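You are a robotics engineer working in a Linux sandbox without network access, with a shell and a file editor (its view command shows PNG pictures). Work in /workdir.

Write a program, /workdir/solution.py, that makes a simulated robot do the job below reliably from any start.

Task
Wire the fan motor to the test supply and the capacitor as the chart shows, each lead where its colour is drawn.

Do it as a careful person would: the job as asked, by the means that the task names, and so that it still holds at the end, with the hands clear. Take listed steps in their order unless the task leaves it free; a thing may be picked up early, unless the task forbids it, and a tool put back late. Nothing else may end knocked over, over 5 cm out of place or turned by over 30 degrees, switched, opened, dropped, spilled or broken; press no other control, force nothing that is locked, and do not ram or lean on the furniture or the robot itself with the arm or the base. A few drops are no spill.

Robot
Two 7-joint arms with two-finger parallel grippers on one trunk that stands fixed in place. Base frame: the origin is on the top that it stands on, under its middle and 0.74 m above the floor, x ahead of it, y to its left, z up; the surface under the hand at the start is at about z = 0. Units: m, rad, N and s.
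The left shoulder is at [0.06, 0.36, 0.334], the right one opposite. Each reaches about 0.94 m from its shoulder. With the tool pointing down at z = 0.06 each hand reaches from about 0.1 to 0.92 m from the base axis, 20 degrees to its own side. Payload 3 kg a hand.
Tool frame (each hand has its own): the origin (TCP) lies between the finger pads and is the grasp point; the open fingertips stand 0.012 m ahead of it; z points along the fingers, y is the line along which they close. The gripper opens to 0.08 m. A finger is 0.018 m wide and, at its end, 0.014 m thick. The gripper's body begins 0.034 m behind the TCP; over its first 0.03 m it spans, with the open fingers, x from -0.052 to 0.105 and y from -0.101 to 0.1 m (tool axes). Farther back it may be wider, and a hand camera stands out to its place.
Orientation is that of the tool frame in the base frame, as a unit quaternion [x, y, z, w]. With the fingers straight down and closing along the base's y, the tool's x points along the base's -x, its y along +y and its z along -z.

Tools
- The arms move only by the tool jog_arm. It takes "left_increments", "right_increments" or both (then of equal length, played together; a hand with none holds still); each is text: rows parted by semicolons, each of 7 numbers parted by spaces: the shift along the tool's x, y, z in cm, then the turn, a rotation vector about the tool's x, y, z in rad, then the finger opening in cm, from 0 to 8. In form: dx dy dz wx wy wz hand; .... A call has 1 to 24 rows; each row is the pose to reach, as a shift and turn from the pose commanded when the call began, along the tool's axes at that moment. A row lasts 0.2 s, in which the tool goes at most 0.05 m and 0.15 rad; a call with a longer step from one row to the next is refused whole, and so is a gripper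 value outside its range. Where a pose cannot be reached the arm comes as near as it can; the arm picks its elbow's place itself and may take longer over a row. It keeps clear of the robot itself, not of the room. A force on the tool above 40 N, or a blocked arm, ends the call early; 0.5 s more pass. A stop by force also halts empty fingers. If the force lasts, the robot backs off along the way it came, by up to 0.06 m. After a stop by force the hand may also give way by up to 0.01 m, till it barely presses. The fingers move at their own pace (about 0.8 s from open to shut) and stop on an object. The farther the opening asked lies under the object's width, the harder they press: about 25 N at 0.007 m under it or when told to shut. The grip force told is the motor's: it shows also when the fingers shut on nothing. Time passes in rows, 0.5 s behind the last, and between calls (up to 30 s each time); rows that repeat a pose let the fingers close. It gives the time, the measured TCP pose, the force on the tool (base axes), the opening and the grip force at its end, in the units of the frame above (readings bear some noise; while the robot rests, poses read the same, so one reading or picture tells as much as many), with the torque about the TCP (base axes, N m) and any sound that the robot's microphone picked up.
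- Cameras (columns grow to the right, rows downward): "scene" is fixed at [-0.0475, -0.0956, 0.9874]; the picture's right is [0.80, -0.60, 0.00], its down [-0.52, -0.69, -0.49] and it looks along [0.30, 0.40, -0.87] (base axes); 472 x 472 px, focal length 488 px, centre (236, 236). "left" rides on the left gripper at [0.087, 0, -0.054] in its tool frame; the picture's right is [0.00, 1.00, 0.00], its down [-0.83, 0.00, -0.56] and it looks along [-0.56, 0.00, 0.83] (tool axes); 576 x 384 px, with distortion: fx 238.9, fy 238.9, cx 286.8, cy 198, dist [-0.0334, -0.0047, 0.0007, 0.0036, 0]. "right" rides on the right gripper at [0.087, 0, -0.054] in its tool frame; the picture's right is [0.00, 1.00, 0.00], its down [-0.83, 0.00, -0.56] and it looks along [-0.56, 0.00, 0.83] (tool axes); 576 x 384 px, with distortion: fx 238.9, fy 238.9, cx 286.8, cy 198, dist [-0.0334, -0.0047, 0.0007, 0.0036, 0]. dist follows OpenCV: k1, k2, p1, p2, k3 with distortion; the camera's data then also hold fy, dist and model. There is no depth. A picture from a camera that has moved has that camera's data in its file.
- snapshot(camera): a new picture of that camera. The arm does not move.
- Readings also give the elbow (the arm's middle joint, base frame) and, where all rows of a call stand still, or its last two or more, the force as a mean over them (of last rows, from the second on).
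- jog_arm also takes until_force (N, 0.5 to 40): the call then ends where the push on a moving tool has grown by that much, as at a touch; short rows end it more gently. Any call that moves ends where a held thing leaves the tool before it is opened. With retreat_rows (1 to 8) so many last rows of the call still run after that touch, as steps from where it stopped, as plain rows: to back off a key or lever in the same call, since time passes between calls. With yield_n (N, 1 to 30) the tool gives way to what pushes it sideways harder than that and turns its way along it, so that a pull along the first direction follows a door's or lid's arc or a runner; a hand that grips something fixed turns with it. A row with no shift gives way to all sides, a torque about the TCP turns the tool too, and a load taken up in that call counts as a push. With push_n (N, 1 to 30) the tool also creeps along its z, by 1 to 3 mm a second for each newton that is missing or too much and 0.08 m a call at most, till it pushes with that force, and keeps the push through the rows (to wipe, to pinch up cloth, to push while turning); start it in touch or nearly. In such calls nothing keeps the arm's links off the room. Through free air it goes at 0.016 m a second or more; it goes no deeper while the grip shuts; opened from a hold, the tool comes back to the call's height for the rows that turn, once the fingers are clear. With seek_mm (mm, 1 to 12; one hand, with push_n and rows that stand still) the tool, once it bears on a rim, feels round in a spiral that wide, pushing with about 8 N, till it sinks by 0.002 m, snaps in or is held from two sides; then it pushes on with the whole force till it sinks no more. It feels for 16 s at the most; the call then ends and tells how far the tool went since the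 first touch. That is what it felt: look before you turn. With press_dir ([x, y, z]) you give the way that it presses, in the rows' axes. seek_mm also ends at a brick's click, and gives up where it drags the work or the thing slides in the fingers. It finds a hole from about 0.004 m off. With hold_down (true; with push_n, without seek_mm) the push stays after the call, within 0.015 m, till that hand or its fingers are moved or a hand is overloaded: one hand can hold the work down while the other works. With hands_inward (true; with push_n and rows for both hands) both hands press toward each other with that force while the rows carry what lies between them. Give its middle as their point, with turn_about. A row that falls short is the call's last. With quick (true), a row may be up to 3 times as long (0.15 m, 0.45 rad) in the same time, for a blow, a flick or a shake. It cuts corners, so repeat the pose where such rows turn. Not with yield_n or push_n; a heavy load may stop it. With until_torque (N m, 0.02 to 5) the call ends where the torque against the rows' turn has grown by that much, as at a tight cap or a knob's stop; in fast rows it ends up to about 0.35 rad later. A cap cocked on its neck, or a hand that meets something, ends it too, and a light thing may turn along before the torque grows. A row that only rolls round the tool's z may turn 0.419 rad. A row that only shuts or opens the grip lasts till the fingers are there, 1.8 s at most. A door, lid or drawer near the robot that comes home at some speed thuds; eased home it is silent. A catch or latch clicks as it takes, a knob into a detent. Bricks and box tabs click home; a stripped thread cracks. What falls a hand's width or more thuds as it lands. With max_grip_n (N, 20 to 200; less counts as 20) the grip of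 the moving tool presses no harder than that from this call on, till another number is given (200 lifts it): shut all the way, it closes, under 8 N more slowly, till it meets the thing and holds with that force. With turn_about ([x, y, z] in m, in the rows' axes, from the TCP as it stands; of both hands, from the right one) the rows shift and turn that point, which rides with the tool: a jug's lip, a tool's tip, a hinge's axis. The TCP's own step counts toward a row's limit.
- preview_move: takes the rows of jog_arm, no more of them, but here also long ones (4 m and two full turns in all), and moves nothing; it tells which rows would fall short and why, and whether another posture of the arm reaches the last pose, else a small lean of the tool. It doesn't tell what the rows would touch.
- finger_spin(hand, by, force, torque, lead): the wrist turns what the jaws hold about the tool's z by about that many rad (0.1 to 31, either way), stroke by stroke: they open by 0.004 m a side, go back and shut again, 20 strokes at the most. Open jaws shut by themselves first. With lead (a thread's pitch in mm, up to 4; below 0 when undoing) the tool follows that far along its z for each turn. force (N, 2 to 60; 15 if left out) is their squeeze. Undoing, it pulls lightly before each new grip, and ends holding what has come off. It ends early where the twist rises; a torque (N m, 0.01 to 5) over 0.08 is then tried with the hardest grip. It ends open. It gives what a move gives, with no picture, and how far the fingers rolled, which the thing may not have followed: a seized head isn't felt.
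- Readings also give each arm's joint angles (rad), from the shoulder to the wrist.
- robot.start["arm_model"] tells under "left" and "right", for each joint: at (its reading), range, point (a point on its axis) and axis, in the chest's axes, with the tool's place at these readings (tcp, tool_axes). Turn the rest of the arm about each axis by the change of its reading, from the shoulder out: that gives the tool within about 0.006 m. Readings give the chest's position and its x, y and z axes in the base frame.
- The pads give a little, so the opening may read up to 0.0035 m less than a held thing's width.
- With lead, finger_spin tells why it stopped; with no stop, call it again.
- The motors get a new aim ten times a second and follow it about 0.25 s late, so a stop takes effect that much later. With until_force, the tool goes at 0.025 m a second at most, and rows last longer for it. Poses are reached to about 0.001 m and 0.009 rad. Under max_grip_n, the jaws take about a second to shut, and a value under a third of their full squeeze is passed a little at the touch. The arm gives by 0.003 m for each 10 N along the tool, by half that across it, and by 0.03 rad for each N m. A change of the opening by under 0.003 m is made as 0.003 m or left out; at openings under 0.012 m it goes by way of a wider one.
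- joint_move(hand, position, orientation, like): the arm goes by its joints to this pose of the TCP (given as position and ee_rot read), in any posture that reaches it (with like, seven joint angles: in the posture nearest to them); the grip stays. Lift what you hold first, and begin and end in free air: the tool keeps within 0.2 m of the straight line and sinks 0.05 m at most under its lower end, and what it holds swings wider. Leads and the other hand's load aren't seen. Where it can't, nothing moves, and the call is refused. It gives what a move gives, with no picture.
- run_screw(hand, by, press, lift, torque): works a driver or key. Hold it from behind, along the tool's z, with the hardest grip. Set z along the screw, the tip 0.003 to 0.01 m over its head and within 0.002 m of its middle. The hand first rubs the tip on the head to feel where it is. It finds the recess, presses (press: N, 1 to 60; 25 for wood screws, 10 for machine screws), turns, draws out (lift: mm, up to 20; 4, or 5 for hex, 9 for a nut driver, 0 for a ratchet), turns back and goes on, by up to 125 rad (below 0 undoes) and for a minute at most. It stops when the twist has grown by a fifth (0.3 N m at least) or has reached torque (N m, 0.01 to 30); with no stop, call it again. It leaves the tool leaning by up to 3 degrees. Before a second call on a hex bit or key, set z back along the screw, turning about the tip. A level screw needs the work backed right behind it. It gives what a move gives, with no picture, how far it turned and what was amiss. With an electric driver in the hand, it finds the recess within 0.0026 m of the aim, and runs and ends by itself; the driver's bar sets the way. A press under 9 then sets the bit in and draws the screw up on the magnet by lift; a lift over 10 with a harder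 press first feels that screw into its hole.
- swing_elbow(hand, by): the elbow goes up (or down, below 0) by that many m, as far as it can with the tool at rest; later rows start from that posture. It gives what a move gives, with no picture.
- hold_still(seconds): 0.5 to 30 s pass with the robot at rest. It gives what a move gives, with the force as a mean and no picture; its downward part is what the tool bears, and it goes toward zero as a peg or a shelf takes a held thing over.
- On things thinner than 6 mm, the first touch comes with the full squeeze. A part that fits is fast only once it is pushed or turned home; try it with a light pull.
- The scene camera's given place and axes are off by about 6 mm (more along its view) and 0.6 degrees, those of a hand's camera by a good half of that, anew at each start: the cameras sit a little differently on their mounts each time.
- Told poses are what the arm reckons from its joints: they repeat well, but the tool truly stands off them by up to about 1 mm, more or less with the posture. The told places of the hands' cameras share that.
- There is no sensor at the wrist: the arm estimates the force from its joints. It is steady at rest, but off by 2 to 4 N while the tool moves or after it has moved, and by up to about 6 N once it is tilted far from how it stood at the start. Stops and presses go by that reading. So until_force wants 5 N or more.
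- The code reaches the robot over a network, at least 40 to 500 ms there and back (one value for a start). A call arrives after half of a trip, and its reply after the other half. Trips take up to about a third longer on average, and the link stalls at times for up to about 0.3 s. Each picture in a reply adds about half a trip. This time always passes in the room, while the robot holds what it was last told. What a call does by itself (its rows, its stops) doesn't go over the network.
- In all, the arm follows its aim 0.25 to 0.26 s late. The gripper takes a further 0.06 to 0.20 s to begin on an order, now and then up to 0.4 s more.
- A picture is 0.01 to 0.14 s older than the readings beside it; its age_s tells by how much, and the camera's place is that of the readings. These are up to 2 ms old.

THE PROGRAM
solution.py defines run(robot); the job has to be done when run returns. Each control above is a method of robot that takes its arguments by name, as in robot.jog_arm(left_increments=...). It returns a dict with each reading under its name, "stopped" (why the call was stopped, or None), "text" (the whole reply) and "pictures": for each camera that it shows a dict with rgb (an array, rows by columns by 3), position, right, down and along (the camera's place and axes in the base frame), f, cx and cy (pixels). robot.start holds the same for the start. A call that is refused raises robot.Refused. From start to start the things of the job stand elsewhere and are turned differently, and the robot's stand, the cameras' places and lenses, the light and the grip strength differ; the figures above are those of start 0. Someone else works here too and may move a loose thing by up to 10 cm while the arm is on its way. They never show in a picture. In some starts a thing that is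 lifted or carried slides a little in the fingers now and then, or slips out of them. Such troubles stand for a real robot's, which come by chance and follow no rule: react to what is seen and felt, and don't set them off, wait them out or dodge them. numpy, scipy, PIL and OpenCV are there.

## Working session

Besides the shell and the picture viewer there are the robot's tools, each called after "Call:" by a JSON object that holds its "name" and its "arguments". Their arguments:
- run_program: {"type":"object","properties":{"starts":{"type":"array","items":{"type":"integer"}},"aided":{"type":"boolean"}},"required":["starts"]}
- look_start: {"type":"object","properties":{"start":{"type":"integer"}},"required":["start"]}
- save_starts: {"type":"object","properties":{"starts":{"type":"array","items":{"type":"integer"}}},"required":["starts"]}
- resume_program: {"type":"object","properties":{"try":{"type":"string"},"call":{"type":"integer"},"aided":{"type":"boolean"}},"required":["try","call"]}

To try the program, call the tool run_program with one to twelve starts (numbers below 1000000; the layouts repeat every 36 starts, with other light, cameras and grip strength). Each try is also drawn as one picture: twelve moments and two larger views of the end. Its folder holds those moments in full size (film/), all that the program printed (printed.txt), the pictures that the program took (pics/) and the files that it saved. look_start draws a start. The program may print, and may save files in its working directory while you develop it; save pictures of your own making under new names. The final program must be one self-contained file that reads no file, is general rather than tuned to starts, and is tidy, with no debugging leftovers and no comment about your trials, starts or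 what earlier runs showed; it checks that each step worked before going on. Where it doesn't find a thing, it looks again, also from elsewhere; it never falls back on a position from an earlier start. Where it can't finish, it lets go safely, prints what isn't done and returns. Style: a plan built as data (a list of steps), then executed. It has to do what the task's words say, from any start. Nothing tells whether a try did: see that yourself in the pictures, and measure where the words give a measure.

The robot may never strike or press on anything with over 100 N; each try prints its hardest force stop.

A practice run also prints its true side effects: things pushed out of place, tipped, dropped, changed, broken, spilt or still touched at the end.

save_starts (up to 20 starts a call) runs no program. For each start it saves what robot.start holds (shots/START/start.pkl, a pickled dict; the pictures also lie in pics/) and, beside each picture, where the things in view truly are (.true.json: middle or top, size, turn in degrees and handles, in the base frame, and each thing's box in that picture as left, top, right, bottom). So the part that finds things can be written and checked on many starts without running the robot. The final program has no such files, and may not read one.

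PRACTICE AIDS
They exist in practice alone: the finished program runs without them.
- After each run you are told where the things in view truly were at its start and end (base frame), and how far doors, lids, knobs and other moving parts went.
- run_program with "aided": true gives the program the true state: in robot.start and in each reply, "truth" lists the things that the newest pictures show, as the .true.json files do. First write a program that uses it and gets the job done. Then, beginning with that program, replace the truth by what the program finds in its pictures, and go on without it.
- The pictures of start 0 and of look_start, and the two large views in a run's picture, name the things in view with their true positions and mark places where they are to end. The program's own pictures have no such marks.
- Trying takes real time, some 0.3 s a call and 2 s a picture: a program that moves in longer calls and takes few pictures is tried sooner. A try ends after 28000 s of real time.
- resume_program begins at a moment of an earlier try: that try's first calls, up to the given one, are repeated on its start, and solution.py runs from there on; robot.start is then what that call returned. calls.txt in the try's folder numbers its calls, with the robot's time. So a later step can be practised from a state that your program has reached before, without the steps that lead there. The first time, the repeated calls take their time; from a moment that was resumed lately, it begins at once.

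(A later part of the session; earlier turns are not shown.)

```bash
cd /workdir && cat src/core.py
```

```text
from collections import namedtuple
from contextlib import contextmanager, suppress
from functools import partial
from itertools import islice, product

import cv2
import numpy as np
from scipy import ndimage
from scipy.linalg import block_diag
from scipy.optimize import least_squares
from scipy.sparse.csgraph import dijkstra
from scipy.spatial.transform import Rotation

PI = np.pi
EX, EY, EZ = np.eye(3)
DOWN = np.diag([-1.0, 1.0, -1.0])
HANDS = ("left", "right")


class Trouble(Exception):
    """A step did not work out."""


class Stuck(Exception):
    """It is not safe to go on."""


# ---------------------------------------------------------------- geometry

def turn(axis, angle):
    """Rotation matrices about base axis 0, 1 or 2."""
    angle = np.asarray(angle, float)
    i, j = (axis + 1) % 3, (axis + 2) % 3
    out = np.zeros(angle.shape + (3, 3))
    out[..., axis, axis] = 1
    out[..., i, i] = out[..., j, j] = np.cos(angle)
    out[..., j, i] = np.sin(angle)
    out[..., i, j] = -np.sin(angle)
    return out


def unit(v):
    return v / np.linalg.norm(v, axis=-1, keepdims=True)


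def norm(v):
    return np.linalg.norm(v, axis=-1)


def heading(angle):
    return np.array([np.cos(angle), np.sin(angle), 0.0])


def wrap(angle):
    return (angle + PI) % (2 * PI) - PI


def tool_axes(yaw, pitch=0.0, roll=0.0):
    """The tool's axes with the camera looking along yaw; pitch leans the fingers that way."""
    return turn(2, yaw) @ turn(0, roll) @ turn(1, -pitch) @ DOWN


def angle_between(a, b):
    return np.arccos(np.clip((np.einsum("...ij,...ij", a, b) - 1) / 2, -1, 1))


def grid(*spans):
    return np.stack(np.meshgrid(*spans, indexing="ij"), -1).reshape(-1, len(spans))


def between(first, second, share):
    """The pose that lies a share of the way from one (position, axes) to another."""
    spin = Rotation.from_matrix(first[1].T @ second[1]).as_rotvec()
    return first[0] + (second[0] - first[0]) * share, first[1] @ Rotation.from_rotvec(spin * share).as_matrix()


def shifted(pose, shift):
    return pose[0] + shift, pose[1]


def withdrawn(pose, distance):
    return shifted(pose, -distance * pose[1][:, 2])


class Box:
    """An obstacle given by two corners in its own frame; with round_about, the cylinder about that axis within them."""

    def __init__(self, low, high, origin=(0, 0, 0), axes=np.eye(3), round_about=None):
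        low, high = np.array(low, float), np.array(high, float)
        self.axes, self.round_about = axes, round_about
        self.middle = np.asarray(origin) + axes @ (low + high) / 2
        self.half = (high - low) / 2

    def distance(self, points):
        local = np.abs((points - self.middle) @ self.axes)
        d = local - self.half
        if self.round_about is not None:
            k = self.round_about
            d = np.stack([d[..., k], np.hypot(local[..., k - 1], local[..., k - 2]) - self.half[k - 1]], -1)
        out = np.maximum(d, 0)
        return np.sqrt(np.einsum("...i,...i", out, out)) + np.minimum(d.max(-1), 0)

    def hides(self, eye, points):
        rays = (points - eye) @ self.axes + 1e-9
        hits = (np.array([-self.half, self.half])[:, None] - (eye - self.middle) @ self.axes) / rays
        return np.maximum(hits.min(0).max(1), 0) < np.minimum(hits.max(0).min(1), 1)


# ---------------------------------------------------------------- the arms

# Link lengths (a, d, alpha) of the right arm; the left one is its mirror image.
LINKS = [(0, 0, 0), (0, 0, -PI / 2), (0, 0.316, PI / 2), (0.0825, 0, PI / 2),
         (-0.0825, 0.384, -PI / 2), (0, 0, PI / 2), (0.088, 0, PI / 2)]
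SIGNS = np.array([1, 1, 1, -1, 1, -1, 1.0])
OFFSETS = np.array([0, 0, 0, 0, 0, PI, PI / 4])
WRIST_TO_TCP = 0.207
FLANGE = turn(2, 3 * PI / 4)

# Balls (link, x, y, z, radius) that fill the arm; link 0 is the foot, link 8 the tool, its fingers last.
BALLS = np.array(
    [(0, 0.006, 0.0065, z, 0.0735) for z in np.linspace(-0.31, -0.19, 6)]
    + [(0, -0.09, 0.035, -0.3, 0.065), (0, -0.09, -0.035, -0.3, 0.065), (0, -0.06, 0, -0.264, 0.065),
       (1, 0, 0, -0.17, 0.06), (1, 0, 0, -0.12, 0.06), (1, 0, -0.04, -0.06, 0.055),
       (1, 0, -0.03, 0, 0.06), (1, 0, -0.075, 0, 0.056),
       (2, 0, 0, 0.03, 0.06), (2, 0, 0, 0.075, 0.056), (2, 0, -0.06, 0.04, 0.055),
       (2, 0, -0.12, 0, 0.06), (2, 0, -0.17, 0, 0.06),
       (3, 0, 0, -0.1, 0.06), (3, 0, 0, -0.06, 0.055), (3, 0.04, 0.03, -0.03, 0.05),
       (3, 0.08, 0.06, 0, 0.055), (3, 0.08, 0.02, 0, 0.055),
       (4, 0, 0, 0.02, 0.055), (4, 0, 0, 0.06, 0.055), (4, -0.04, 0.04, 0.03, 0.05),
       (4, -0.08, 0.06, 0, 0.055), (4, -0.08, 0.095, 0, 0.06),
       (5, 0, 0, -0.22, 0.06), (5, 0, 0.05, -0.18, 0.045), (5, 0, 0.08, -0.14, 0.033),
       (5, 0, 0.085, -0.11, 0.033), (5, 0, 0.09, -0.08, 0.033), (5, 0, 0.095, -0.05, 0.033),
       (5, 0, 0.03, 0, 0.05), (5, 0, 0.082, 0, 0.05),
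       (6, 0, 0, 0, 0.048), (6, 0.04, 0, 0, 0.045), (6, 0.088, 0.048, 0, 0.045),
       (6, 0.088, 0.02, 0, 0.047), (6, 0.088, -0.015, 0, 0.047),
       (7, 0, 0, 0.07, 0.047), (7, 0.035, 0.035, 0.08, 0.028), (7, 0.05, 0.05, 0.083, 0.022)]
    + [(8, 0, y, -0.056, 0.021) for y in (-0.078, -0.05, 0.05, 0.078)]
    + [(8, x, y, -0.04, 0.005) for x in (-0.014, 0.014) for y in (-0.05, -0.025, 0, 0.025, 0.05)]
    + [(8, x, y, -0.04, 0.005) for x in (-0.011, 0.011) for y in (-0.091, 0.091)]
    + [(8, x, y, -0.06, 0.009) for x in (-0.011, 0.011) for y in (-0.091, 0.091)]
    + [(8, x, y, -0.1, 0.009) for x in (-0.0135, 0.0135) for y in (-0.088, 0.088)]
    + [(8, 0, y, -0.082, 0.026) for y in (-0.075, -0.04, 0.04, 0.075)]
    + [(8, 0, 0, -0.078, 0.031), (8, 0.055, 0, -0.076, 0.01), (8, 0.092, 0, -0.062, 0.013)]
    + [(8, x, y, z, 0.004) for x, z in ((0.095, -0.053), (0.083, -0.061), (0.104, -0.068)) for y in (-0.01, 0.01)]
    + [(8, x, y, z, 0.003) for x, z in ((-0.033, -0.047), (-0.049, -0.047), (-0.049, -0.079)) for y in (-0.015, 0.015)]
    + [(8, 0, s * y, z, r) for y, z, r in ((0.007, 0.003, 0.009), (0.012, -0.012, 0.01), (0.014, -0.026, 0.011))
       for s in (-1, 1)])
BALL_LINK = BALLS[:, 0].astype(int)
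RADII = BALLS[:, 4]
FINGER = np.arange(len(BALLS)) >= len(BALLS) - 6
TOOL = BALL_LINK == 8
INNER, OUTER = (BALL_LINK > 0) & (BALL_LINK < 5 + (BALLS[:, 3] < -0.06)), BALL_LINK >= 5
# For the balls of one arm that can meet, the distance at which they touch.
TOUCH = np.array([[ra + rb if a <= 2 or b - a >= 3 else -1 for b, rb in zip(BALL_LINK[OUTER], RADII[OUTER])]
                  for a, ra in zip(BALL_LINK[INNER], RADII[INNER])])


def ball_places(opening):
    local = BALLS[:, 1:4].copy()
    local[FINGER, 1] += np.sign(local[FINGER, 1]) * opening / 2
    return local


def gaps(a, b):
    """Distances between two sets of points, for many postures at once."""
    square = (a * a).sum(-1)[..., None] + (b * b).sum(-1)[..., None, :] - 2 * a @ np.swapaxes(b, -1, -2)
    return np.sqrt(np.maximum(square, 0))


class Arm:
    """Kinematics of one arm."""

    def __init__(self, hand, start):
        model = start["arm_model"][hand]
        self.mirror = np.array([1, -1 if hand == "left" else 1, 1.0])
        self.shoulder = np.array(start["chest position"]) + model["point"][1]
        self.range = np.array(model["range"])

    def frames(self, q):
        q = np.atleast_2d(q) * SIGNS + OFFSETS
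        axes, points = [np.broadcast_to(np.eye(3), (len(q), 3, 3))], [np.zeros((len(q), 3))]
        for i, (a, d, alpha) in enumerate(LINKS):
            r = axes[-1] @ turn(0, alpha)
            points.append(points[-1] + r[:, :, 0] * a + r[:, :, 2] * d)
            axes.append(r @ turn(2, q[:, i]))
        points.append(points[-1] + axes[-1][:, :, 2] * WRIST_TO_TCP)
        axes.append(axes[-1] @ FLANGE * self.mirror)
        return self.shoulder + np.stack(points, 1) * self.mirror, np.stack(axes, 1) * self.mirror[:, None]

    def pose(self, q):
        points, axes = self.frames(q)
        return (points[0, -1], axes[0, -1]) if np.ndim(q) == 1 else (points[:, -1], axes[:, -1])

    def balls(self, q, opening):
        points, axes = self.frames(q)
        return points[:, BALL_LINK] + (axes[:, BALL_LINK] @ ball_places(opening)[:, :, None])[..., 0]

    def slack(self, q):
        """How far the joints are from their stops."""
        return np.minimum(q - self.range[:, 0], self.range[:, 1] - q).min(-1)

    def postures(self, position, axes, count=90):
        """The joint angles that reach a pose, sampled along the last joint."""
        axes = self.mirror[:, None] * axes * self.mirror
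        t7 = np.linspace(self.range[6, 0] + 0.05, self.range[6, 1] - 0.05, count) + OFFSETS[6]
        r6 = axes @ FLANGE.T @ turn(2, -t7) @ turn(0, -PI / 2)
        home = axes[:, 2] * WRIST_TO_TCP + LINKS[6][0] * r6[:, :, 0] - (position - self.shoulder) * self.mirror
        upper, lower, crank = LINKS[2][1], LINKS[4][1], LINKS[3][0]
        l1, l2 = np.hypot(upper, crank), np.hypot(lower, crank)
        u = np.einsum("nji,nj->ni", r6, home)
        with np.errstate(invalid="ignore"):
            t4 = (np.arccos((l1 ** 2 + l2 ** 2 - norm(home) ** 2) / (2 * l1 * l2))
                  + np.arctan2(upper, crank) + np.arctan2(lower, crank) - 2 * PI)
            side = np.sign(crank - crank * np.cos(t4) - upper * np.sin(t4))
            rise = np.arcsin((crank * np.sin(t4) - upper * np.cos(t4) - lower) / np.hypot(u[:, 0], u[:, 1]))
        found = []
        for t6 in (rise, PI - rise):
            t6 = (t6 - np.arctan2(u[:, 1], u[:, 0]) + 1.2) % (2 * PI) - 1.2
            r56 = turn(0, PI / 2) @ turn(2, t6)
            v = np.einsum("nij,nj->ni", r56, u)
            t5 = np.arctan2(-v[:, 1] * side, v[:, 0] * side)
            r3 = r6 @ np.swapaxes(turn(0, PI / 2) @ turn(2, t4) @ turn(0, -PI / 2) @ turn(2, t5) @ r56, 1, 2)
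            for s in (1, -1):
                found.append(np.stack([np.arctan2(s * r3[:, 1, 2], s * r3[:, 0, 2]),
                                       s * np.arccos(np.clip(r3[:, 2, 2], -1, 1)),
                                       np.arctan2(s * r3[:, 2, 1], -s * r3[:, 2, 0]), t4, t5, t6, t7], 1))
        q = (np.vstack(found) - OFFSETS) * SIGNS
        return q[self.slack(q) > 0]

    def follow(self, q, position, axes):
        """Moves postures by the shortest way to a pose near by; tells which of them get there."""
        for step in range(5):
            points, frames = self.frames(q)
            miss = np.c_[position - points[:, -1],
                         0.2 * Rotation.from_matrix(axes @ np.swapaxes(frames[:, -1], 1, 2)).as_rotvec()]
            hinges = frames[:, 1:8, :, 2] * SIGNS[:, None] * self.mirror[1]
            jacobian = np.concatenate([np.cross(hinges, points[:, -1:] - points[:, 1:8]), 0.2 * hinges], -1)
            if step < 4:
                square = np.swapaxes(jacobian, 1, 2) @ jacobian + 1e-5 * np.eye(6)
                q = q + np.clip((jacobian @ np.linalg.solve(square, miss[..., None]))[..., 0], -0.2, 0.2)
        return q, norm(miss) < 0.001
```

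```bash
cd /workdir && cat src/bench.py
```

```text
# ---------------------------------------------------------------- looking round

CAMERA = np.array([0.087, 0, -0.054])
CAMERA_DROP = np.radians(56)  # how far the camera looks down when the fingers point straight down
# Where the panels and the chart may stand, until they are found.
PANEL_AREA = [Box((0.2, 0.12, 0), (0.45, 0.76, 0.135)),
              Box((0, 0.17, -0.07), (0.3, 0.71, 0), (0.36, 0, 0.14), turn(1, -np.radians(68))),
              Box((-2, 0.98, 0), (2, 2, 2)), Box((0.15, -0.9, 0), (0.9, -0.08, 0.15)), Box((0.35, -0.9, 0), (0.9, -0.05, 0.27))]
# Places from which to look for the sockets, and where to aim.
SOCKET_VIEWS = (((0.05, 0.68, 0.18), (0.25, 0.58, 0.04)), ((0.06, 0.6, 0.15), (0.25, 0.53, 0.04)),
                ((0.11, 0.13, 0.2), (0.25, 0.25, 0.04)), ((0.08, 0.16, 0.16), (0.25, 0.27, 0.04)),
                ((0.02, 0.72, 0.14), (0.25, 0.64, 0.04)), ((0.1, 0.08, 0.15), (0.25, 0.22, 0.04)),
                ((0.03, 0.57, 0.2), (0.25, 0.5, 0.04)))
SPOTS = grid(np.arange(-0.08, 0.6, 0.025), np.arange(-0.14, 1.0, 0.025), [HALF])
TETHER = 0.31  # how far apart the boots of a lead's plugs may be taken

# A loose plug: its spot (x, y, yaw), spots along its cable, and how often a lead had been taken when it was seen.
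Plug = namedtuple("Plug", "colour spot cable seen")


def camera_pose(eye, yaw, drop, roll=0.0):
    """The tool's pose that puts its camera at the eye, looking along yaw and down by drop."""
    axes = turn(2, yaw) @ turn(1, drop) @ turn(0, roll) @ turn(1, -CAMERA_DROP) @ DOWN
    return eye - axes @ CAMERA, axes


def poses_to_see(eye, target):
    """Tool poses that show the target from about the eye, the truest first."""
    outward = np.sign(eye[1] - 0.36)
    poses = []
    for shift in ((0, 0, 0), (0, 0, 0.02), (0, 0.02 * outward, 0), (0, 0.03 * outward, 0.03), (-0.03, 0.03 * outward, 0.05)):
        place_of_eye = np.add(eye, shift)
        x, y, z = unit(target - place_of_eye)
        poses += [camera_pose(place_of_eye, np.arctan2(y, x), np.arcsin(-z) + tip, roll)
                  for tip in (0, 0.2, -0.2) for roll in (0, 0.3, -0.3)]
    return poses


def in_sight(pose, points):
    """How well a hand's camera shows points on the bench, from 0 to 1, if nothing stands between."""
    eye = pose[0] + pose[1] @ CAMERA
    ahead, side, up = ((points - eye) @ pose[1] @ DOWN @ turn(1, CAMERA_DROP)).T
    framed = (np.abs(side) < 1.05 * ahead) & (up > -0.68 * ahead) & (up < 0.25 * ahead)
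    return framed * ramp(norm(points - eye), 0.5, 0.2) * ramp(unit(eye - points)[:, 2], 0.55, 0.9)


def lying(spot):
    """The frame of a plug on the bench: at the front of its body, x along the pin."""
    return np.r_[spot[:2], HALF], turn(2, spot[2])


class Bench:
    """What is known of the bench, and the ways to find out more."""

    def __init__(self, body):
        self.body = body
        self.mounts = {hand: np.zeros(6) for hand in HANDS}
        self.views = [(hand, View(body.state["pictures"][hand])) for hand in HANDS]
        self.sightings = []
        self.panels = None
        self.chart = None
        self.loose = []
        self.taken = 0
        self.moved = {}
        self.seated = set()
        self.outlooks = []
        body.furniture = PANEL_AREA

    def mouth(self, socket):
        return socket_places(self.panels)[NAMES.index(socket)]

    def partner(self, socket):
        """The socket at the other end of the same lead."""
        return next(name for name in NAMES if name != socket and self.chart[name] == self.chart[socket])

    def anchor(self, colour):
        """The boot of the plug of this colour that is already seated, if there is one."""
        return next((self.mouth(s) - (BODY + BOOT) * EX for s in self.seated if self.chart[s] == colour), None)

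    def plugs(self, colour):
        return [plug for plug in self.loose if plug.colour == colour]

    def due(self, colour):
        """How many plugs of a colour must still lie loose."""
        return 2 - sum(self.chart[socket] == colour for socket in self.seated)

    def leads_the_way(self, plug):
        """Whether this is the plug for the motor: the one from which its lead curled to the left before it was moved."""
        mates = [mate.spot for mate in self.plugs(plug.colour) if mate is not plug]
        if plug.colour not in self.moved:
            return (np.reshape(mates or plug.cable, (-1, 3)) - plug.spot).sum(0) @ heading(plug.spot[2] + PI / 2) > 0
        spot, leading = self.moved[plug.colour]
        return leading == (norm((plug.spot - spot)[:2]) < min([norm((mate - spot)[:2]) for mate in mates] or [0.08]))

    def set_clutter(self, target=None):
        """Counts all plugs but the target as obstacles."""
        self.body.clutter = (
            [Box((-BODY - BOOT - 0.01, -0.008, -0.008), (0, 0.008, 0.008), self.mouth(socket), round_about=0) for socket in self.seated]
            + [Box((-BODY - BOOT / 2, -HALF, -HALF), (0, HALF, HALF), *lying(plug.spot)) for plug in self.loose if plug is not target])

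    def picture(self, hand):
        return View(self.body.robot.snapshot(camera=hand)["pictures"][hand], self.mounts[hand])

    def look(self, hand, poses):
        """A picture from the first of the poses that the hand can get to, or None."""
        body = self.body
        body.park(other(hand))
        own, room = body.tool_clearance(poses, body.width(hand))
        choices = (body.postures(hand, poses[i]) for i in np.flatnonzero((own > 0.014) & (room > 0.012))[:40])
        for q in islice(filter(len, choices), 4):
            try:
                body.go(hand, q[(body.effort(hand, q) + body.strain(hand, q)).argmin()])
                return self.picture(hand)
            except Trouble as why:
                print(why)
        return None

    def survey(self):
        """Finds the sockets, and with their help how the cameras sit on the hands."""
        body, rings, pads = self.body, np.zeros((0, 3)), []
        for hand in HANDS:
            body.grip(hand, 0.03)
        body.park("right")
        pads += self.pads("right", self.picture("right"))
        for count, (eye, target) in enumerate(SOCKET_VIEWS, 1):
            view = self.look("left", poses_to_see(eye, target))
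            if view is None:
                continue
            self.views.append(("left", view))
            pads += self.pads("left", view)
            rings = np.vstack([rings] + [ring[0] for ring in find_rings(view, (0.15, 0.08), (0.36, 0.8))])
            if count < 4 or len(rings) < 4:
                continue
            panels = match_panels(rings)[0]
            for _ in range(3):
                sockets = [(hand, view, *seen) for hand, view in self.views[2:] for seen in sight_sockets(view, panels)]
                panels, mounts = adjust(sockets + pads, panels)
            if np.bincount([PANEL[seen[2]] for seen in sockets], minlength=3).min() >= 3:
                self.panels, self.mounts, body.furniture = panels, mounts, furniture(panels)
                for hand, view in self.views:
                    view.correct(mounts[hand])
                return
        raise Trouble("the sockets were not found")

    def pads(self, hand, view):
        return [(hand, view, *seen) for seen in sight_pads(view, *self.body.pose(hand), self.body.width(hand))]

    def read_chart(self):
        origin, axes = easel_frame(self.panels)
        dots = origin + 0.18 * axes[:, 0]
        for shift in ((-0.24, 0, 0.08), (-0.2, -0.05, 0.14), (-0.2, 0.05, 0.14), (-0.26, -0.08, 0.0)):
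            view = self.look("left", poses_to_see(dots + shift, dots + 0.04 * EZ))
            self.chart = view and read_chart(view, self.panels)
            if self.chart:
                return
        raise Trouble("the chart could not be read")

    def hidden(self, hand, view, points):
        """Which points lie behind furniture, seated plugs or the robot."""
        body = self.body
        balls = np.vstack([body.arms[hand].balls(body.joints(hand), body.width(hand))[0], body.resting[other(hand)]])
        radii = np.tile(RADII + 0.003 * FINGER, 2)
        keep = norm(balls - view.position) > radii + 0.025
        offsets, rays = balls[keep] - view.position, unit(points - view.position)
        along = np.clip(rays @ offsets.T, 0, norm(points - view.position)[:, None])
        behind = (norm(offsets - along[..., None] * rays[:, None]) < radii[keep]).any(1)
        seated = [Box((-BODY - BOOT, -HALF, -HALF), (0, HALF, HALF), self.mouth(socket)) for socket in self.seated]
        return behind | np.any([box.hides(view.position, points) for box in body.furniture + POLE_BASE + [POLE] + seated], 0)

    def note(self, hand, view, least=0.65):
        """Takes note of the loose plugs in a picture; tells how well it shows each spot of the bench."""
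        def hidden(points):
            return self.hidden(hand, view, points) | (norm(points - view.position) > 0.5)

        def shown(points):
            return in_sight(self.body.pose(hand), points) * ~hidden(points)

        maps, loose = colour_maps(view), []
        for colour in filter(self.due, COLOURS):
            known = self.plugs(colour)
            for spot, _ in find_plugs(view, maps, colour, hidden, least)[:self.due(colour)]:
                cable = trace_cable(view, maps[colour], spot)
                for same in [plug for plug in known if norm(middle_of(plug.spot) - middle_of(spot)) < 0.02]:
                    known = [plug for plug in known if plug is not same]
                    if same.seen == self.taken and len(same.cable) > len(cable) + 2:
                        cable = same.cable
                loose.append(Plug(colour, spot, cable, self.taken))
            known = [plug for plug in known if shown(middle_of(plug.spot)[None])[0] < 0.2]
            loose += known[:self.due(colour) - sum(plug.colour == colour for plug in loose)]
        self.loose = loose
        self.set_clutter()
        return shown(SPOTS)

    def inspect(self):
        """Looks at the sockets again; one that shows no plug of its colour is no longer counted as wired."""
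        matches = {}
        for eye, target in SOCKET_VIEWS:
            near = [socket for socket in self.seated if norm(self.mouth(socket) - target) < 0.2 and matches.get(socket, 0) < 0.4]
            view = near and self.look("left", poses_to_see(eye, target))
            for socket in near if view else ():
                points = self.mouth(socket) + grid(np.linspace(-0.024, -0.006, 4), (-0.003, 0.003), [HALF + 0.001])
                values = view.sample(colour_maps(view)[self.chart[socket]], points - 0.001 * EZ)[~self.hidden("left", view, points)]
                if len(values) > 4 and np.isfinite(values).all():
                    matches[socket] = max(matches.get(socket, 0), values.mean())
        print("DBG inspect", {k: round(float(v), 2) for k, v in matches.items()})
        self.seated -= {socket for socket, match in matches.items() if match < 0.15}

    def list_outlooks(self):
        """Poses from which the left hand can look down on the bench, with what each of them shows."""
        foot = self.body.arms["left"].shoulder * [1, 1, 0]
        screens = self.body.furniture + POLE_BASE + [POLE, Box((-0.07, -0.07, 0), (0.07, 0.07, 0.4), foot)]
        for eye in grid(np.arange(0.02, 0.5, 0.09), np.arange(0, 0.95, 0.09), (0.2, 0.3)):
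            clear = ~np.any([box.hides(eye, SPOTS) for box in screens], 0)
            poses = [camera_pose(eye, yaw, drop) for yaw in np.arange(8) * PI / 4 for drop in (1.15, 1.55)]
            own, room = self.body.tool_clearance(poses, 0.03)
            self.outlooks += [(pose, in_sight(pose, SPOTS) * clear) for pose, free in zip(poses, (own > 0.03) & (room > 0.02)) if free]

    def likely_spots(self, colour):
        """Where plugs of a colour may lie: where they were, at the ends of their cables, and beside their panel."""
        known, anchor = self.plugs(colour), self.anchor(colour)
        hints = [self.mouth(socket) * [1, 1.5, 1] - 0.22 * EY for socket in NAMES
                 if self.chart[socket] == colour and PANEL_OF[socket] != MOTOR]
        hints += [plug.spot for plug in known if plug.seen != self.taken]
        if anchor is None:
            hints += [plug.cable[-1] - 0.06 * heading(plug.cable[-1, 2]) for plug in known if len(plug.cable) > 15]
            hints += self.moved.get(colour, ())[:1]
        weight = 0.03 + np.exp(-gaps(SPOTS[:, :2], np.array(hints)[:, :2]) ** 2 / 0.015).sum(1)
        return weight if anchor is None else weight * (norm(SPOTS - anchor) < TETHER + 0.1)

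    def search(self, colour):
        """The loose plugs of a colour as they lie now. Looks where they most likely are, from a new place each time."""
        def fresh():
            return [plug for plug in self.plugs(colour) if plug.seen == self.taken]

        if not self.outlooks:
            self.list_outlooks()
        outlooks, unseen = self.outlooks, np.ones(len(SPOTS))
        for count in range(10):
            if len(fresh()) == self.due(colour) or any(count >= (2 if self.leads_the_way(plug) else 6) for plug in fresh()):
                break
            weight = self.likely_spots(colour) * unseen
            outlooks = sorted(outlooks, key=lambda outlook: -outlook[1] @ weight)
            view = self.look("left", [pose for pose, _ in outlooks])
            if view is None:
                break
            outlooks = [outlook for outlook in outlooks if norm(outlook[0][0] + outlook[0][1] @ CAMERA - view.position) > 0.04]
            unseen *= 1 - 0.9 * ramp(self.note("left", view, 0.65 if count < 4 else 0.55), 0, 0.4)
        if not fresh():
            raise Trouble(f"no loose {colour} plug was found")
        return fresh()
```

```bash
cd /workdir && cat my/debug.py; cat my/lg2.sh; cat my/pushes.py; cat my/sub.py; cat my/build.py; ls runs | tail -30
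```

```text
import json,builtins
_log=open('log.txt','w')
def LOG(*a): builtins.print(*a,file=_log,flush=True)
def print(*a,**k):
    LOG(*a)
    if not str(a[0]).startswith('DBG'): builtins.print(*a,**k)
def DEBUG(job,tag):
    b=job.body; be=job.bench
    if isinstance(tag,tuple): job.home=tag; return
    if tag.startswith('press'):
        h=job.held.take.hand; s=b.state
        LOG('DBG p'+tag[5:],((b.pose(h)[0]-job.home[0])*1000).round(1),'SNAP' if b.snapped else str(np.round(s[h+'_ft_force']).astype(int)),*(['sunk%.1f'%(1000*s.get(f'the {h} tool went since the first touch',[0])[0]),'MISS' if not s['stopped'] else '' if 'sank' in s['stopped'] or b.snapped else s['stopped'][28:110]] if tag=='press12' else [(s['stopped'] or '')[28:60]]))
    if tag=='survey':
        LOG('panels',be.panels.round(4).tolist(),'mounts',{h:(m*1000).round(1).tolist() for h,m in be.mounts.items()},'t',b.state['time_s'],''.join(c[0] for c in be.chart.values()))
        json.dump({'panels':be.panels.tolist(),'mounts':{h:m.tolist() for h,m in be.mounts.items()}},open('cal.json','w'))
    if tag in('grip','before') and 'truth' in b.robot.start:
        hand,colour,hold=job.held.take.hand,job.held.take.plug.colour,job.held.take.hold
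        r=b.robot.snapshot(camera=hand); p,a=b.pose(hand); p0,a0=grasp((np.zeros(3),np.eye(3)),hold); F=a@a0.T; o=p-F@p0
        T=[t for t in r['truth'] if t['name']==colour+' plug']
        if T:
            t=min(T,key=lambda t:norm(np.array(t['centre'])-p))
            LOG('  ',tag,'inhand',((np.array(t['centre'])-o)@F*1000+[12,0,0]).round(1),'tilt',t.get('tilt'),'w',b.width(hand),*(['F',np.round(b.state[hand+'_ft_force']).astype(int)] if tag=='before' else []),'t',b.state['time_s'])
        else: LOG('  ',tag,'no truth')
    if tag=='end': LOG('end',b.state['time_s'],sorted(be.seated))
import pickle
_pic=Bench.picture; _count=[0]
def _picture(self,hand):
    r=self.body.robot.snapshot(camera=hand); _count[0]+=1
    if self.panels is not None:
        pickle.dump(dict(hand=hand,pic=r['pictures'][hand],truth=r.get('truth'),state={k:v for k,v in self.body.state.items() if k not in('pictures','truth')},seated=set(self.seated),loose=[tuple(p) for p in self.loose],taken=self.taken,mounts=self.mounts,panels=self.panels,resting=self.body.resting),open(f'snap{_count[0]:02d}.pkl','wb'))
    return View(r['pictures'][hand],self.mounts[hand])
Bench.picture=_picture
_note=Bench.note
def _n(self,hand,view,least=0.65):
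    o=_note(self,hand,view,least); LOG('DBG note',_count[0],' '.join(f'{p.colour[:3]}({p.spot[0]:.3f},{p.spot[1]:.3f},{np.degrees(wrap(p.spot[2])):.0f}){len(p.cable)}' for p in self.loose if p.seen==self.taken)); return o
Bench.note=_n
_take=Job.take
def _t(self,route):
    w=route.take; h=w.hold; p=route.put.plug; f=lambda s:f'({s[0]:.3f},{s[1]:.3f},{np.degrees(wrap(s[2])):.0f})'
    LOG(f"GO {w.plug.colour}{f(w.plug.spot)} {w.hand[0]}{h.flip}/{np.degrees(h.pitch):.0f}"+('' if p else f"/{np.degrees(Rotation.from_matrix(held_frame(route.put.poses[-1],h)[1]).as_rotvec()[0]):.0f}/{h.back*1000:.0f}"),'cable%.0f'%(100*np.hypot(*h.site[:2])) if h.site else 'skew' if w.opening==WIDE else '','->',f(p.spot) if p else 'socket',f"cost {route.cost:.1f} t {self.body.state['time_s']:.0f} snap {_count[0]}")
    return _take(self,route)
Job.take=_t
PATIENCE=1700
#!/bin/bash
# very compact log
for d in /workdir/runs/$1; do echo "== $d"; grep -v "DBG   route\|DBG sweep.*None$\|DBG refused\|swing off\|^panels\|DBG note\|DBG aim\|inspect" $d/log.txt | sed 's/DBG //;s/stopped in row//;s/(\(left\|right\) hand): the force on the tool//;s/the commanded.*//;s/inhand//;s/  */ /g;s/ )\?: it sank.*/ sank/;s/ d\?)\?: the force on.*//;s/ w 0.012[0-9]//;s/ tilt 90//;s/ t [0-9]*\.[0-9]$//;s/-> socket/S/' | cut -c1-${2:-110} | awk '/^GO|^the|^end|^noway/{printf "\n%s", $0; next}{printf " |%s", $0}'; echo; done
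import re,glob,sys
for d in sorted(sum([glob.glob('/workdir/runs/'+g) for g in sys.argv[1:]],[])):
    out=[]
    for seg in open(d+'/log.txt').read().split('\nGO ')[1:]:
        if '-> socket' not in seg.split('\n')[0]: continue
        h=seg.split('\n')[0].split(); ps=re.findall(r'DBG p(S?\d+) \[(.*?)\] (SNAP)?',seg); ih=re.findall(r'before inhand \[(.*?)\] tilt (\d+)',seg)
        if not ps: continue
        x0=float(ih[0][0].split()[0]) if ih else 0
        out.append(f"{h[0][:3]} {h[1]}:"+('%.0f'%(float(ps[0][1].split()[0])+x0))+'/'+(ps[-1][0] if ps[-1][2] else 'X')+('' if len(ps)<3 else f'#{len(ps)}')+(f't{ih[0][1]}' if ih and abs(int(ih[0][1])-90)>2 else ''))
    print(d.split('start')[1].rjust(2),' | '.join(out))
def _p(f): return '/workdir/'+(f if '.' in f else f'src/{f}.py')
def sub(f,a,b):
    f=_p(f); s=open(f).read(); assert s.count(a)==1,(f,s.count(a),a); open(f,'w').write(s.replace(a,b))
def cut(f,a,b,new):
    f=_p(f); s=open(f).read(); i=s.index(a); j=s.index(b,i); open(f,'w').write(s[:i]+new+s[j:])
import re,ast,sys
HEAD='''"""Wires the fan motor to the test supply and the capacitor as the chart shows.

The hand cameras find the sockets, read the chart and find the loose plugs. A plan of steps then seats the plugs one by
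one. Each is taken, carried on a route that lays its lead clear of the robot, and pushed in until it snaps.
"""
'''
raw=''.join(open(f'/workdir/src/{f}.py').read() for f in ('core','motion','vision','leads','panels','bench','plan','task'))
s=''.join(l for l in raw.splitlines(True) if 'DBG' not in l and 'DEBUG(' not in l)
s=HEAD+s; ast.parse(s); open('/workdir/my/final.py','w').write(s); print(len(s.splitlines()),'lines; longest',max(map(len,s.splitlines())))
if sys.argv[1:]==['dev']: open('/workdir/solution.py','w').write(HEAD+raw+open('/workdir/my/debug.py').read())
if sys.argv[1:]==['final']: open('/workdir/solution.py','w').write(s)
044_start33
045_start7
045_start9
046_start7
047_start9
048_start26
049_start36
049_start37
049_start38
049_start39
049_start46
049_start47
049_start49
049_start52
049_start61
049_start68
049_start70
049_start71
050_start74
050_start77
050_start78
050_start79
050_start80
050_start81
050_start84
050_start86
050_start87
050_start88
050_start89
050_start97
```

```bash
cd /workdir && python my/pushes.py "050_start7[04]" | cut -c1-260 | head -60; python my/pushes.py "050_start88" | cut -c1-260
```

```text
74 yel r1/0/25/24:-5/12 | yel r1/0/-20/24:-12/28#20 | blu r1/0/40/16:-12/S8#7 | blu r1/20/20/20:-6/28 | bla l1/35/-25/16:1/12 | bla l1/35/-10/16:-3/28 | red l0/5/-10/24:-5/28 | red l1/20/0/16:-1/12
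88 yel l1/20/-20/20:-5/28 | yel r1/20/40/16:-6/12 | blu r1/0/20/24:-14/28#6 | blu r1/6/25/24:-7/28 | bla l0/25/-10/16:-4/28 | bla l1/35/0/16:-5/28 | red l1/20/-15/16:-11/28#5 | red l1/35/-10/16:-5/28
```

```bash
cd /workdir && ls runs/050_start74 | grep -v snap | head -20; cat runs/050_start74/printed.txt | tail -5; bash my/lg2.sh "050_start74" 200 | cut -c1-900; bash my/lg2.sh "050_start88" 200 | cut -c1-700
```

```text
cal.json
calls.txt
film
film.png
log.txt
pics
printed.txt
solution.py
All four leads are plugged in as the chart shows.
== /workdir/runs/050_start74

GO blue(0.245,0.092,82) l1/20 -> (0.480,0.065,60) cost 1.6 t 77 snap 7
GO yellow(0.147,0.066,86) r1/0/25/24 skew S cost 16.0 t 152 snap 10 |p12 [-5.4 1. 0.1] SNAP sunk5.3 
GO yellow(0.125,0.111,-93) r1/0/-20/24 S cost 7.1 t 272 snap 12 |p12 [-11.6 -0.9 -3. ] [-2 -2 1] sunk6.3  |p28 [-11. -0.8 -2.4] [-28 -5 4]  |p14 [-11. -0.8 -2.4] [-15 -5 0]  |p14 [-10.9 -0.7 -2.4] [-15 -3 -5]  |p14 [-10.6 -0.6 -1.8] [-13 -5 -8]  |p14 [-10.6 -0.6 -1.8] [-14 -3 -6]  |p14 [-10.6 -0.6 -1.9] [-14 -5 0]  |p14 [-10.6 -0.6 -1.9] [-14 -2 3]  |p14 [-10.6 -0.6 -1.9] [-15 -5 9]  |p14 [-10.6 -0.5 -2. ] [-13 -5 13]  |p14 [-10.6 -0.5 -2. ] [-15 -5 18]  |p14 [-10.6 -0.4 -2. ] [-14 -5 4]  |p28 [-10.5 -0.5 -2. ] [-28 -5 5]  |pS8 [-10.3 -0.5 -1.7] [-1 -2 1] |p30 [-8.4 -0.3 -1.2] [-30 -5 5]  |p28 [-8.3 -0.2 -1.2] [-28 -8 6]  |p14 [-8.3 -0.2 -1.2] [-14 -5 0]  |p14 [-8.3 -0.2 -1.2] [-14 -3 -6]  |p14 [-4.3 0. 0.3] [-13 -5 -7]  |p28 [1. 0.5 1. ] SNAP 
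GO blue(0.474,0.069,83) r1/0/40/16 S cost 9.0 t 386 snap 14 |p12 [-11.6 -1.2 2.1] [-2 0 1] sunk6.1  |p28 [-11.5 -1.2 2.1] [-29 -7 4]  |p14 [-11.4 -0.9 2.1] [-13 -7 4]  |p14 [-10.1 -0.4 1.2] [-14 -11 7]  |p14 [-4.5 1.2 -0.2] [-13 -11 7]  |p28 [-1.5 1.6 -0.9] [-29 -16 5]  |pS8 [-1.7 1.5 -0.9] SNAP
GO blue(0.125,0.048,-93) r1/20/20/20 S cost 4.8 t 518 snap 16 |p12 [-5.6 -0.1 0.1] [-1 -3 0] sunk7.9  |p28 [-0.3 -0.1 0.7] SNAP 
GO black(0.126,0.607,-58) l1/35/-25/16 S cost 5.2 t 591 snap 19 |p12 [0.8 0.1 2.1] SNAP sunk7.0 
GO black(0.166,0.761,70) l1/35/-10/16 S cost 2.2 t 704 snap 21 |p12 [-3.4 -0.3 -0.2] [-4 2 -3] sunk13.5  |p28 [ 0.4 -0.1 0.2] SNAP 
GO red(0.351,0.677,-71) l0/5/-10/24 S cost 8.1 t 760 snap 23 |p12 [-5. -0.2 1.4] [-3 -1 2] sunk7.4  |p28 [-1.1 -0.3 1.7] SNAP 
GO red(0.165,0.725,72) l1/20/0/16 S cost 3.0 t 869 snap 25 |p12 [-0.8 0.1 0.5] SNAP sunk5.0 
end 954.4 ['COMMON', 'FEED', 'LINK', 'LIVE', 'MAIN', 'NEUTRAL', 'OUT', 'START'] |All four leads are plugged in as the chart shows.
== /workdir/runs/050_start88

GO blue(0.200,0.173,118) l1/40 skew -> (0.481,0.115,60) cost 5.7 t 53 snap 7
GO yellow(0.105,0.226,116) r1/40 -> (0.170,0.110,120) cost 9.6 t 123 snap 10
GO yellow(0.199,0.134,65) l1/20/-20/20 S cost 14.0 t 188 snap 12 |p12 [-4.6 -1. 0.6] [0 2 0] sunk7.6  |p28 [ 0.5 -1. 0.9] SNAP 
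GO yellow(0.150,0.136,-101) r1/20/40/16 skew S cost 8.2 t 344 snap 14 |p12 [-6.1 0. 0.2] SNAP sunk4.9 
GO blue(0.477,0.127,85) r1/0/20/24 S cost 10.7 t 429 snap 17 |p12 [-13.7 -1.6 1.3] [-4 1 1] sunk5.9  |p28 [-13.6 -1.6 1.4] [-28 -6 4]  |p14 [-13.4 -1.3 1.1] [-14 -5 6]  |p14 [-12. -0.5 -0.2] [-14 -5 5]  |p14 [-7.4 0.2 -2. ] [-13 -5 6]  |p28 [-1.9 0.4 -3. ] SNAP 
GO blue(0.136,0.112,-90) r1/6/25/24 S cost 5.1 t 564 snap 19 |p12 [-6.7 -0.3 0. ] [-4 2 2] sunk6.8  |p28 [-2.5 -0.4 0.7] SNAP 
GO red(0.198,0.705,-63) l1/20 -> (0.490,0.786,-60) cost 1.0 t 622 snap 21
GO black(0.094,0.645,-72) l0/25/-10/16 S cost 4.3 t 687 snap 24 |p12 [-4.4 -0.5 0.8] [1 2 0] sunk7.0  |p28 [ 1.1 -0.6 1.1] SNAP 
GO black(0.165,0.822,74) l1/35/0/16 S cost 1.7 t 796 snap 27 |p12 [-4.7 -0.4 0.2] [0 2 0] sunk7.0  |p28 [-0.4 -0.8 0.6] SNAP 
GO red(0.388,0.813,-15) l1/20/-15/16 S cost 5.3 t 852 snap 31 |p12 [-11.1 -0.4 1.8] [0 1 0] sunk6.4  |p28 [-10.9 -0.4 1.8] [-29 2 0]  |p14 [-10.4 -0.7 1.1] [-15 3 5]  |p14 [-4.4 -1.2 -0.7] [-10 3 6]  |p28 [-0.2 -1.2 -1.3] SNAP 
GO red(0.158,0.766,73) l1/35/-10/16 S cost 2.1 t 958 snap 33 |p12 [-5. -0.3 0.6] [2 2 0] sunk7.0  |p28 [-0.7 -0.3 1.1] SNAP 
end 1048.5 ['COMMON', 'FEED', 'LINK', 'LIVE', 'MAIN', 'NEUTRAL', 'OUT', 'START'] |All four leads are plugged in as the chart shows.
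```

```bash
cd /workdir && grep -v "DBG   route" runs/050_start97/log.txt | sed -n '/GO blue.*socket/,$p' | cut -c1-230 | head -90
```

```text
GO blue(0.392,0.049,75) r1/0/40/16  -> socket cost 9.2 t 263 snap 12
DBG note 13 blu(0.391,0.050,77)23 blu(0.334,0.038,76)18
DBG aim [-0.9  0.5  0.4] 1.06
DBG sweep True 4 0.19 [ 0.03 -0.17 -0.06  0.01  0.11 -0.15 -0.04] [0.368 0.    0.112] None
DBG sweep True 8 0.1 [-0.05 -0.1   0.01  0.01  0.06 -0.08 -0.05] [ 0.286 -0.061  0.3  ] None
DBG sweep True 8 0.1 [-0.08 -0.08  0.02  0.01  0.06 -0.07 -0.06] [ 0.215 -0.057  0.386] None
DBG sweep True 8 0.13 [-0.04 -0.14  0.01  0.02  0.09 -0.1  -0.05] [0.215 0.058 0.225] None
DBG sweep True 8 0.19 [-0.08  0.19  0.11 -0.02 -0.18  0.14  0.09] [0.217 0.14  0.134] None
DBG sweep True 5 0.19 [-0.13  0.12  0.15 -0.02 -0.18  0.09  0.11] [0.209 0.214 0.105] None
DBG sweep True 4 0.21 [-0.13  0.08  0.14 -0.02 -0.22  0.06  0.13] [0.217 0.28  0.086] None
DBG sweep True 3 0.19 [-0.08  0.03  0.07 -0.02 -0.2   0.03  0.14] [0.222 0.32  0.085] None
DBG sweep True 2 0.17 [-0.03  0.01  0.01 -0.01 -0.17 -0.    0.14] [0.231 0.307 0.082] None
DBG sweep True 1 0.13 [-0.    0.   -0.02 -0.01 -0.12  0.01  0.12] [0.215 0.376 0.076] None
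DBG p12 [-21.    2.4   3.7] [-2  1  0] sunk0.0 ): the arm was blocked (hand on something outside); the commanded pose is now the 
DBG p12 [-29.3   5.6  -0.5] [-1  1  0] sunk0.0 ): the arm was blocked (hand on something outside); the commanded pose is now the 
DBG p12 [-17.5  -1.2   8.1] [ 0  2 -1] sunk0.0 ): the arm was blocked; the commanded pose is now the measured one
DBG sweep True 1 1.83 [-0.77  0.77  1.06 -0.13 -1.81  0.87  0.73] [0.214 0.376 0.076] None
DBG refused right [1.08, 0.9, 0.27, 1.76, -0.25, -0.16, -1.7] [0.31, 1.66, 1.33, 1.63, -2.06, 0.71, -0.96] [0.002, 0.03] it found no way there; nothing moved
DBG refused right [0.3, 1.68, 1.36, 1.64, -2.07, 0.75, -0.98] [0.31, 1.66, 1.33, 1.63, -2.06, 0.71, -0.96] [0.001, -0.01] it found no way there; nothing moved
the plug did not snap into START
DBG note 14 
DBG note 15 blu(0.133,0.062,-95)16
GO blue(0.133,0.062,-95) l1/20  -> (0.195,0.035,120) cost 2.1 t 405 snap 15
DBG note 16 blu(0.134,0.062,-94)14
DBG aim [0.4 0.8 0.9] 1.11
DBG sweep True 7 0.2 [ 0.16  0.01 -0.16 -0.    0.03  0.03 -0.01] [0.181 0.067 0.043] None
DBG sweep True 7 0.21 [ 0.18  0.01 -0.17 -0.01  0.07  0.03 -0.05] [0.202 0.022 0.046] None
DBG sweep True 3 0.02 [ 0.01  0.   -0.   -0.    0.01  0.    0.  ] [0.208 0.012 0.044] None
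DBG note 17 blu(0.134,0.008,166)2
DBG note 18 blu(0.135,0.009,165)28
DBG note 19 blu(0.253,0.322,59)28 blu(0.135,0.009,165)28
GO blue(0.135,0.009,165) l1/40  -> (0.170,0.060,150) cost 1.9 t 480 snap 19
DBG noway left [1.791, 0.372, -1.47, 2.651, -2.74, -0.545, 1.534] [0.775, 0.305, 0.31, 2.467, 0.499, 0.952, 0.414] 0.018
the left arm found no way
GO blue(0.135,0.009,165) l0/20  -> (0.170,0.060,150) cost 3.0 t 480 snap 19
DBG noway left [1.791, 0.372, -1.47, 2.651, -2.74, -0.545, 1.534] [-0.418, 1.243, 1.339, 2.567, -1.201, 1.104, -1.458] 0.018
the left arm found no way
GO blue(0.135,0.009,165) l1/20 skew -> (0.145,0.060,150) cost 3.5 t 480 snap 19
DBG noway left [1.791, 0.372, -1.47, 2.651, -2.74, -0.545, 1.534] [-0.299, 1.272, 1.376, 2.485, -1.186, 1.319, 1.226] 0.018
the left arm found no way
GO blue(0.135,0.009,165) l0/0  -> (0.220,-0.040,150) cost 3.4 t 480 snap 19
DBG noway left [1.791, 0.372, -1.47, 2.651, -2.74, -0.545, 1.534] [-0.398, 1.27, 1.393, 2.672, -1.588, 1.223, -1.16] 0.018
the left arm found no way
GO blue(0.135,0.009,165) l0/0 skew -> (0.120,0.135,120) cost 9.2 t 480 snap 19
DBG noway left [1.791, 0.372, -1.47, 2.651, -2.74, -0.545, 1.534] [1.007, 0.46, 0.39, 2.247, 2.777, -0.493, 1.966] 0.018
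the left arm found no way
GO blue(0.135,0.009,165) l0/20 skew -> (0.195,-0.040,150) cost 3.9 t 480 snap 19
DBG noway left [1.791, 0.372, -1.47, 2.651, -2.74, -0.545, 1.534] [-0.292, 1.258, 1.374, 2.504, -1.181, 1.3, -1.899] 0.018
the left arm found no way
DBG note 20 red(0.307,0.695,-94)28 red(0.359,0.691,-94)28 bla(0.207,0.572,-94)28 bla(0.155,0.575,-93)28 blu(0.253,0.322,59)28 blu(0.135,0.009,165)28
GO black(0.155,0.575,-93) l1/35/-20/16 skew -> socket cost 7.5 t 524 snap 20
DBG note 21 red(0.307,0.695,-94)28 red(0.359,0.691,-94)28 bla(0.154,0.573,-94)28 bla(0.207,0.570,-92)28 blu(0.253,0.322,59)28 blu(0.135,0.009,165)28
DBG aim [-0.7 -2.1 -0.9] 0.99
DBG sweep True 8 0.16 [-0.03  0.16 -0.01 -0.02  0.07  0.12 -0.07] [0.15  0.704 0.212] None
DBG sweep True 8 0.17 [-0.09  0.17 -0.03 -0.02  0.1   0.12 -0.1 ] [0.196 0.807 0.404] None
DBG sweep True 8 0.11 [-0.07  0.11  0.02 -0.01  0.06  0.08 -0.05] [0.206 0.754 0.33 ] None
DBG sweep True 4 0.2 [-0.16  0.21  0.1  -0.02  0.1   0.18 -0.08] [0.207 0.708 0.261] None
DBG sweep True 5 0.18 [-0.15  0.19  0.16  0.    0.09  0.18 -0.02] [0.211 0.673 0.147] None
DBG sweep True 1 0.08 [-0.08  0.06  0.09  0.    0.03  0.06 -0.  ] [0.21  0.673 0.117] None
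DBG sweep True 1 0.2 [-0.18  0.13  0.2   0.    0.02  0.12  0.03] [0.2   0.66  0.091] None
DBG sweep True 1 0.02 [ 0.08  0.06 -0.07  0.01  0.01  0.06  0.02] [0.2   0.636 0.075] None
DBG sweep True 1 0.52 [ 0.24  0.44 -0.13  0.09 -0.14  0.39  0.36] [0.2   0.611 0.074] None
DBG sweep True 1 0.21 [-0.03  0.07  0.07  0.05 -0.13  0.06  0.19] [0.199 0.586 0.077] None
DBG sweep True 1 0.19 [-0.02 -0.02  0.05  0.04 -0.15 -0.01  0.18] [0.2   0.563 0.08 ] None
DBG sweep True 1 0.2 [-0.03 -0.05  0.04  0.03 -0.13 -0.03  0.14] [0.199 0.542 0.082] None
DBG sweep True 2 0.14 [-0.02 -0.05  0.04  0.02 -0.12 -0.03  0.15] [0.207 0.505 0.08 ] None
DBG p12 [-9.8 -1.6  1.1] [-1  2  1] sunk7.2 
DBG p28 [-5.2 -1.6  1.2] SNAP 
DBG note 22 red(0.307,0.695,-95)28 red(0.359,0.691,-94)28 bla(0.168,0.766,70)28
GO black(0.168,0.766,70) l1/20/0/16  -> socket cost 3.1 t 627 snap 22
DBG note 23 red(0.308,0.697,-93)28 red(0.359,0.691,-94)28 bla(0.169,0.767,71)28
DBG aim [1.  0.8 0.4] 0.93
DBG sweep True 8 0.2 [ 0.01 -0.   -0.01 -0.    0.   -0.01  0.01] [0.18  0.698 0.074] None
DBG sweep True 8 0.18 [-0.01  0.01  0.05 -0.02 -0.14  0.01  0.16] [0.21  0.575 0.08 ] None
DBG p12 [-4.  -1.   0.6] [-2 -1  0] sunk7.3 
DBG p28 [ 0.5 -1.1  0.7] SNAP 
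DBG note 24 red(0.308,0.695,-94)28 red(0.359,0.692,-95)28
GO red(0.308,0.695,-94) l0/5/-15/24  -> socket cost 8.5 t 678 snap 24
DBG note 25 red(0.360,0.694,-94)28 red(0.308,0.697,-93)28
DBG aim [-0.   1.5  0. ] 0.9
DBG sweep True 6 0.22 [ 0.23 -0.   -0.23 -0.    0.03  0.   -0.03] [0.284 0.757 0.154] None
DBG sweep True 3 0.18 [ 0.2  -0.   -0.2   0.   -0.01 -0.    0.01] [0.269 0.777 0.221] None
DBG sweep True 1 0.25 [ 0.25  0.01 -0.25 -0.   -0.03  0.    0.01] [0.264 0.784 0.243] None
DBG sweep True 3 0.19 [ 0.21  0.01 -0.21  0.   -0.04 -0.01  0.03] [0.247 0.804 0.309] None
DBG sweep True 2 0.2 [ 0.21  0.03 -0.2  -0.   -0.06 -0.01  0.04] [0.235 0.815 0.354] None
DBG sweep True 5 0.2 [ 0.2   0.04 -0.17  0.01 -0.08 -0.03  0.06] [0.207 0.815 0.416] None
DBG sweep True 8 0.22 [ 0.23  0.12 -0.21  0.02 -0.17 -0.08  0.13] [0.205 0.721 0.281] None
DBG sweep True 7 0.21 [ 0.21  0.11 -0.22  0.01 -0.11 -0.12  0.06] [0.222 0.674 0.141] None
DBG sweep True 1 0.09 [ 0.1   0.05 -0.11  0.   -0.02 -0.04 -0.01] [0.214 0.673 0.126] None
DBG sweep True 2 0.1 [ 0.25  0.02 -0.26 -0.03  0.09 -0.02 -0.11] [0.198 0.616 0.094] None
```

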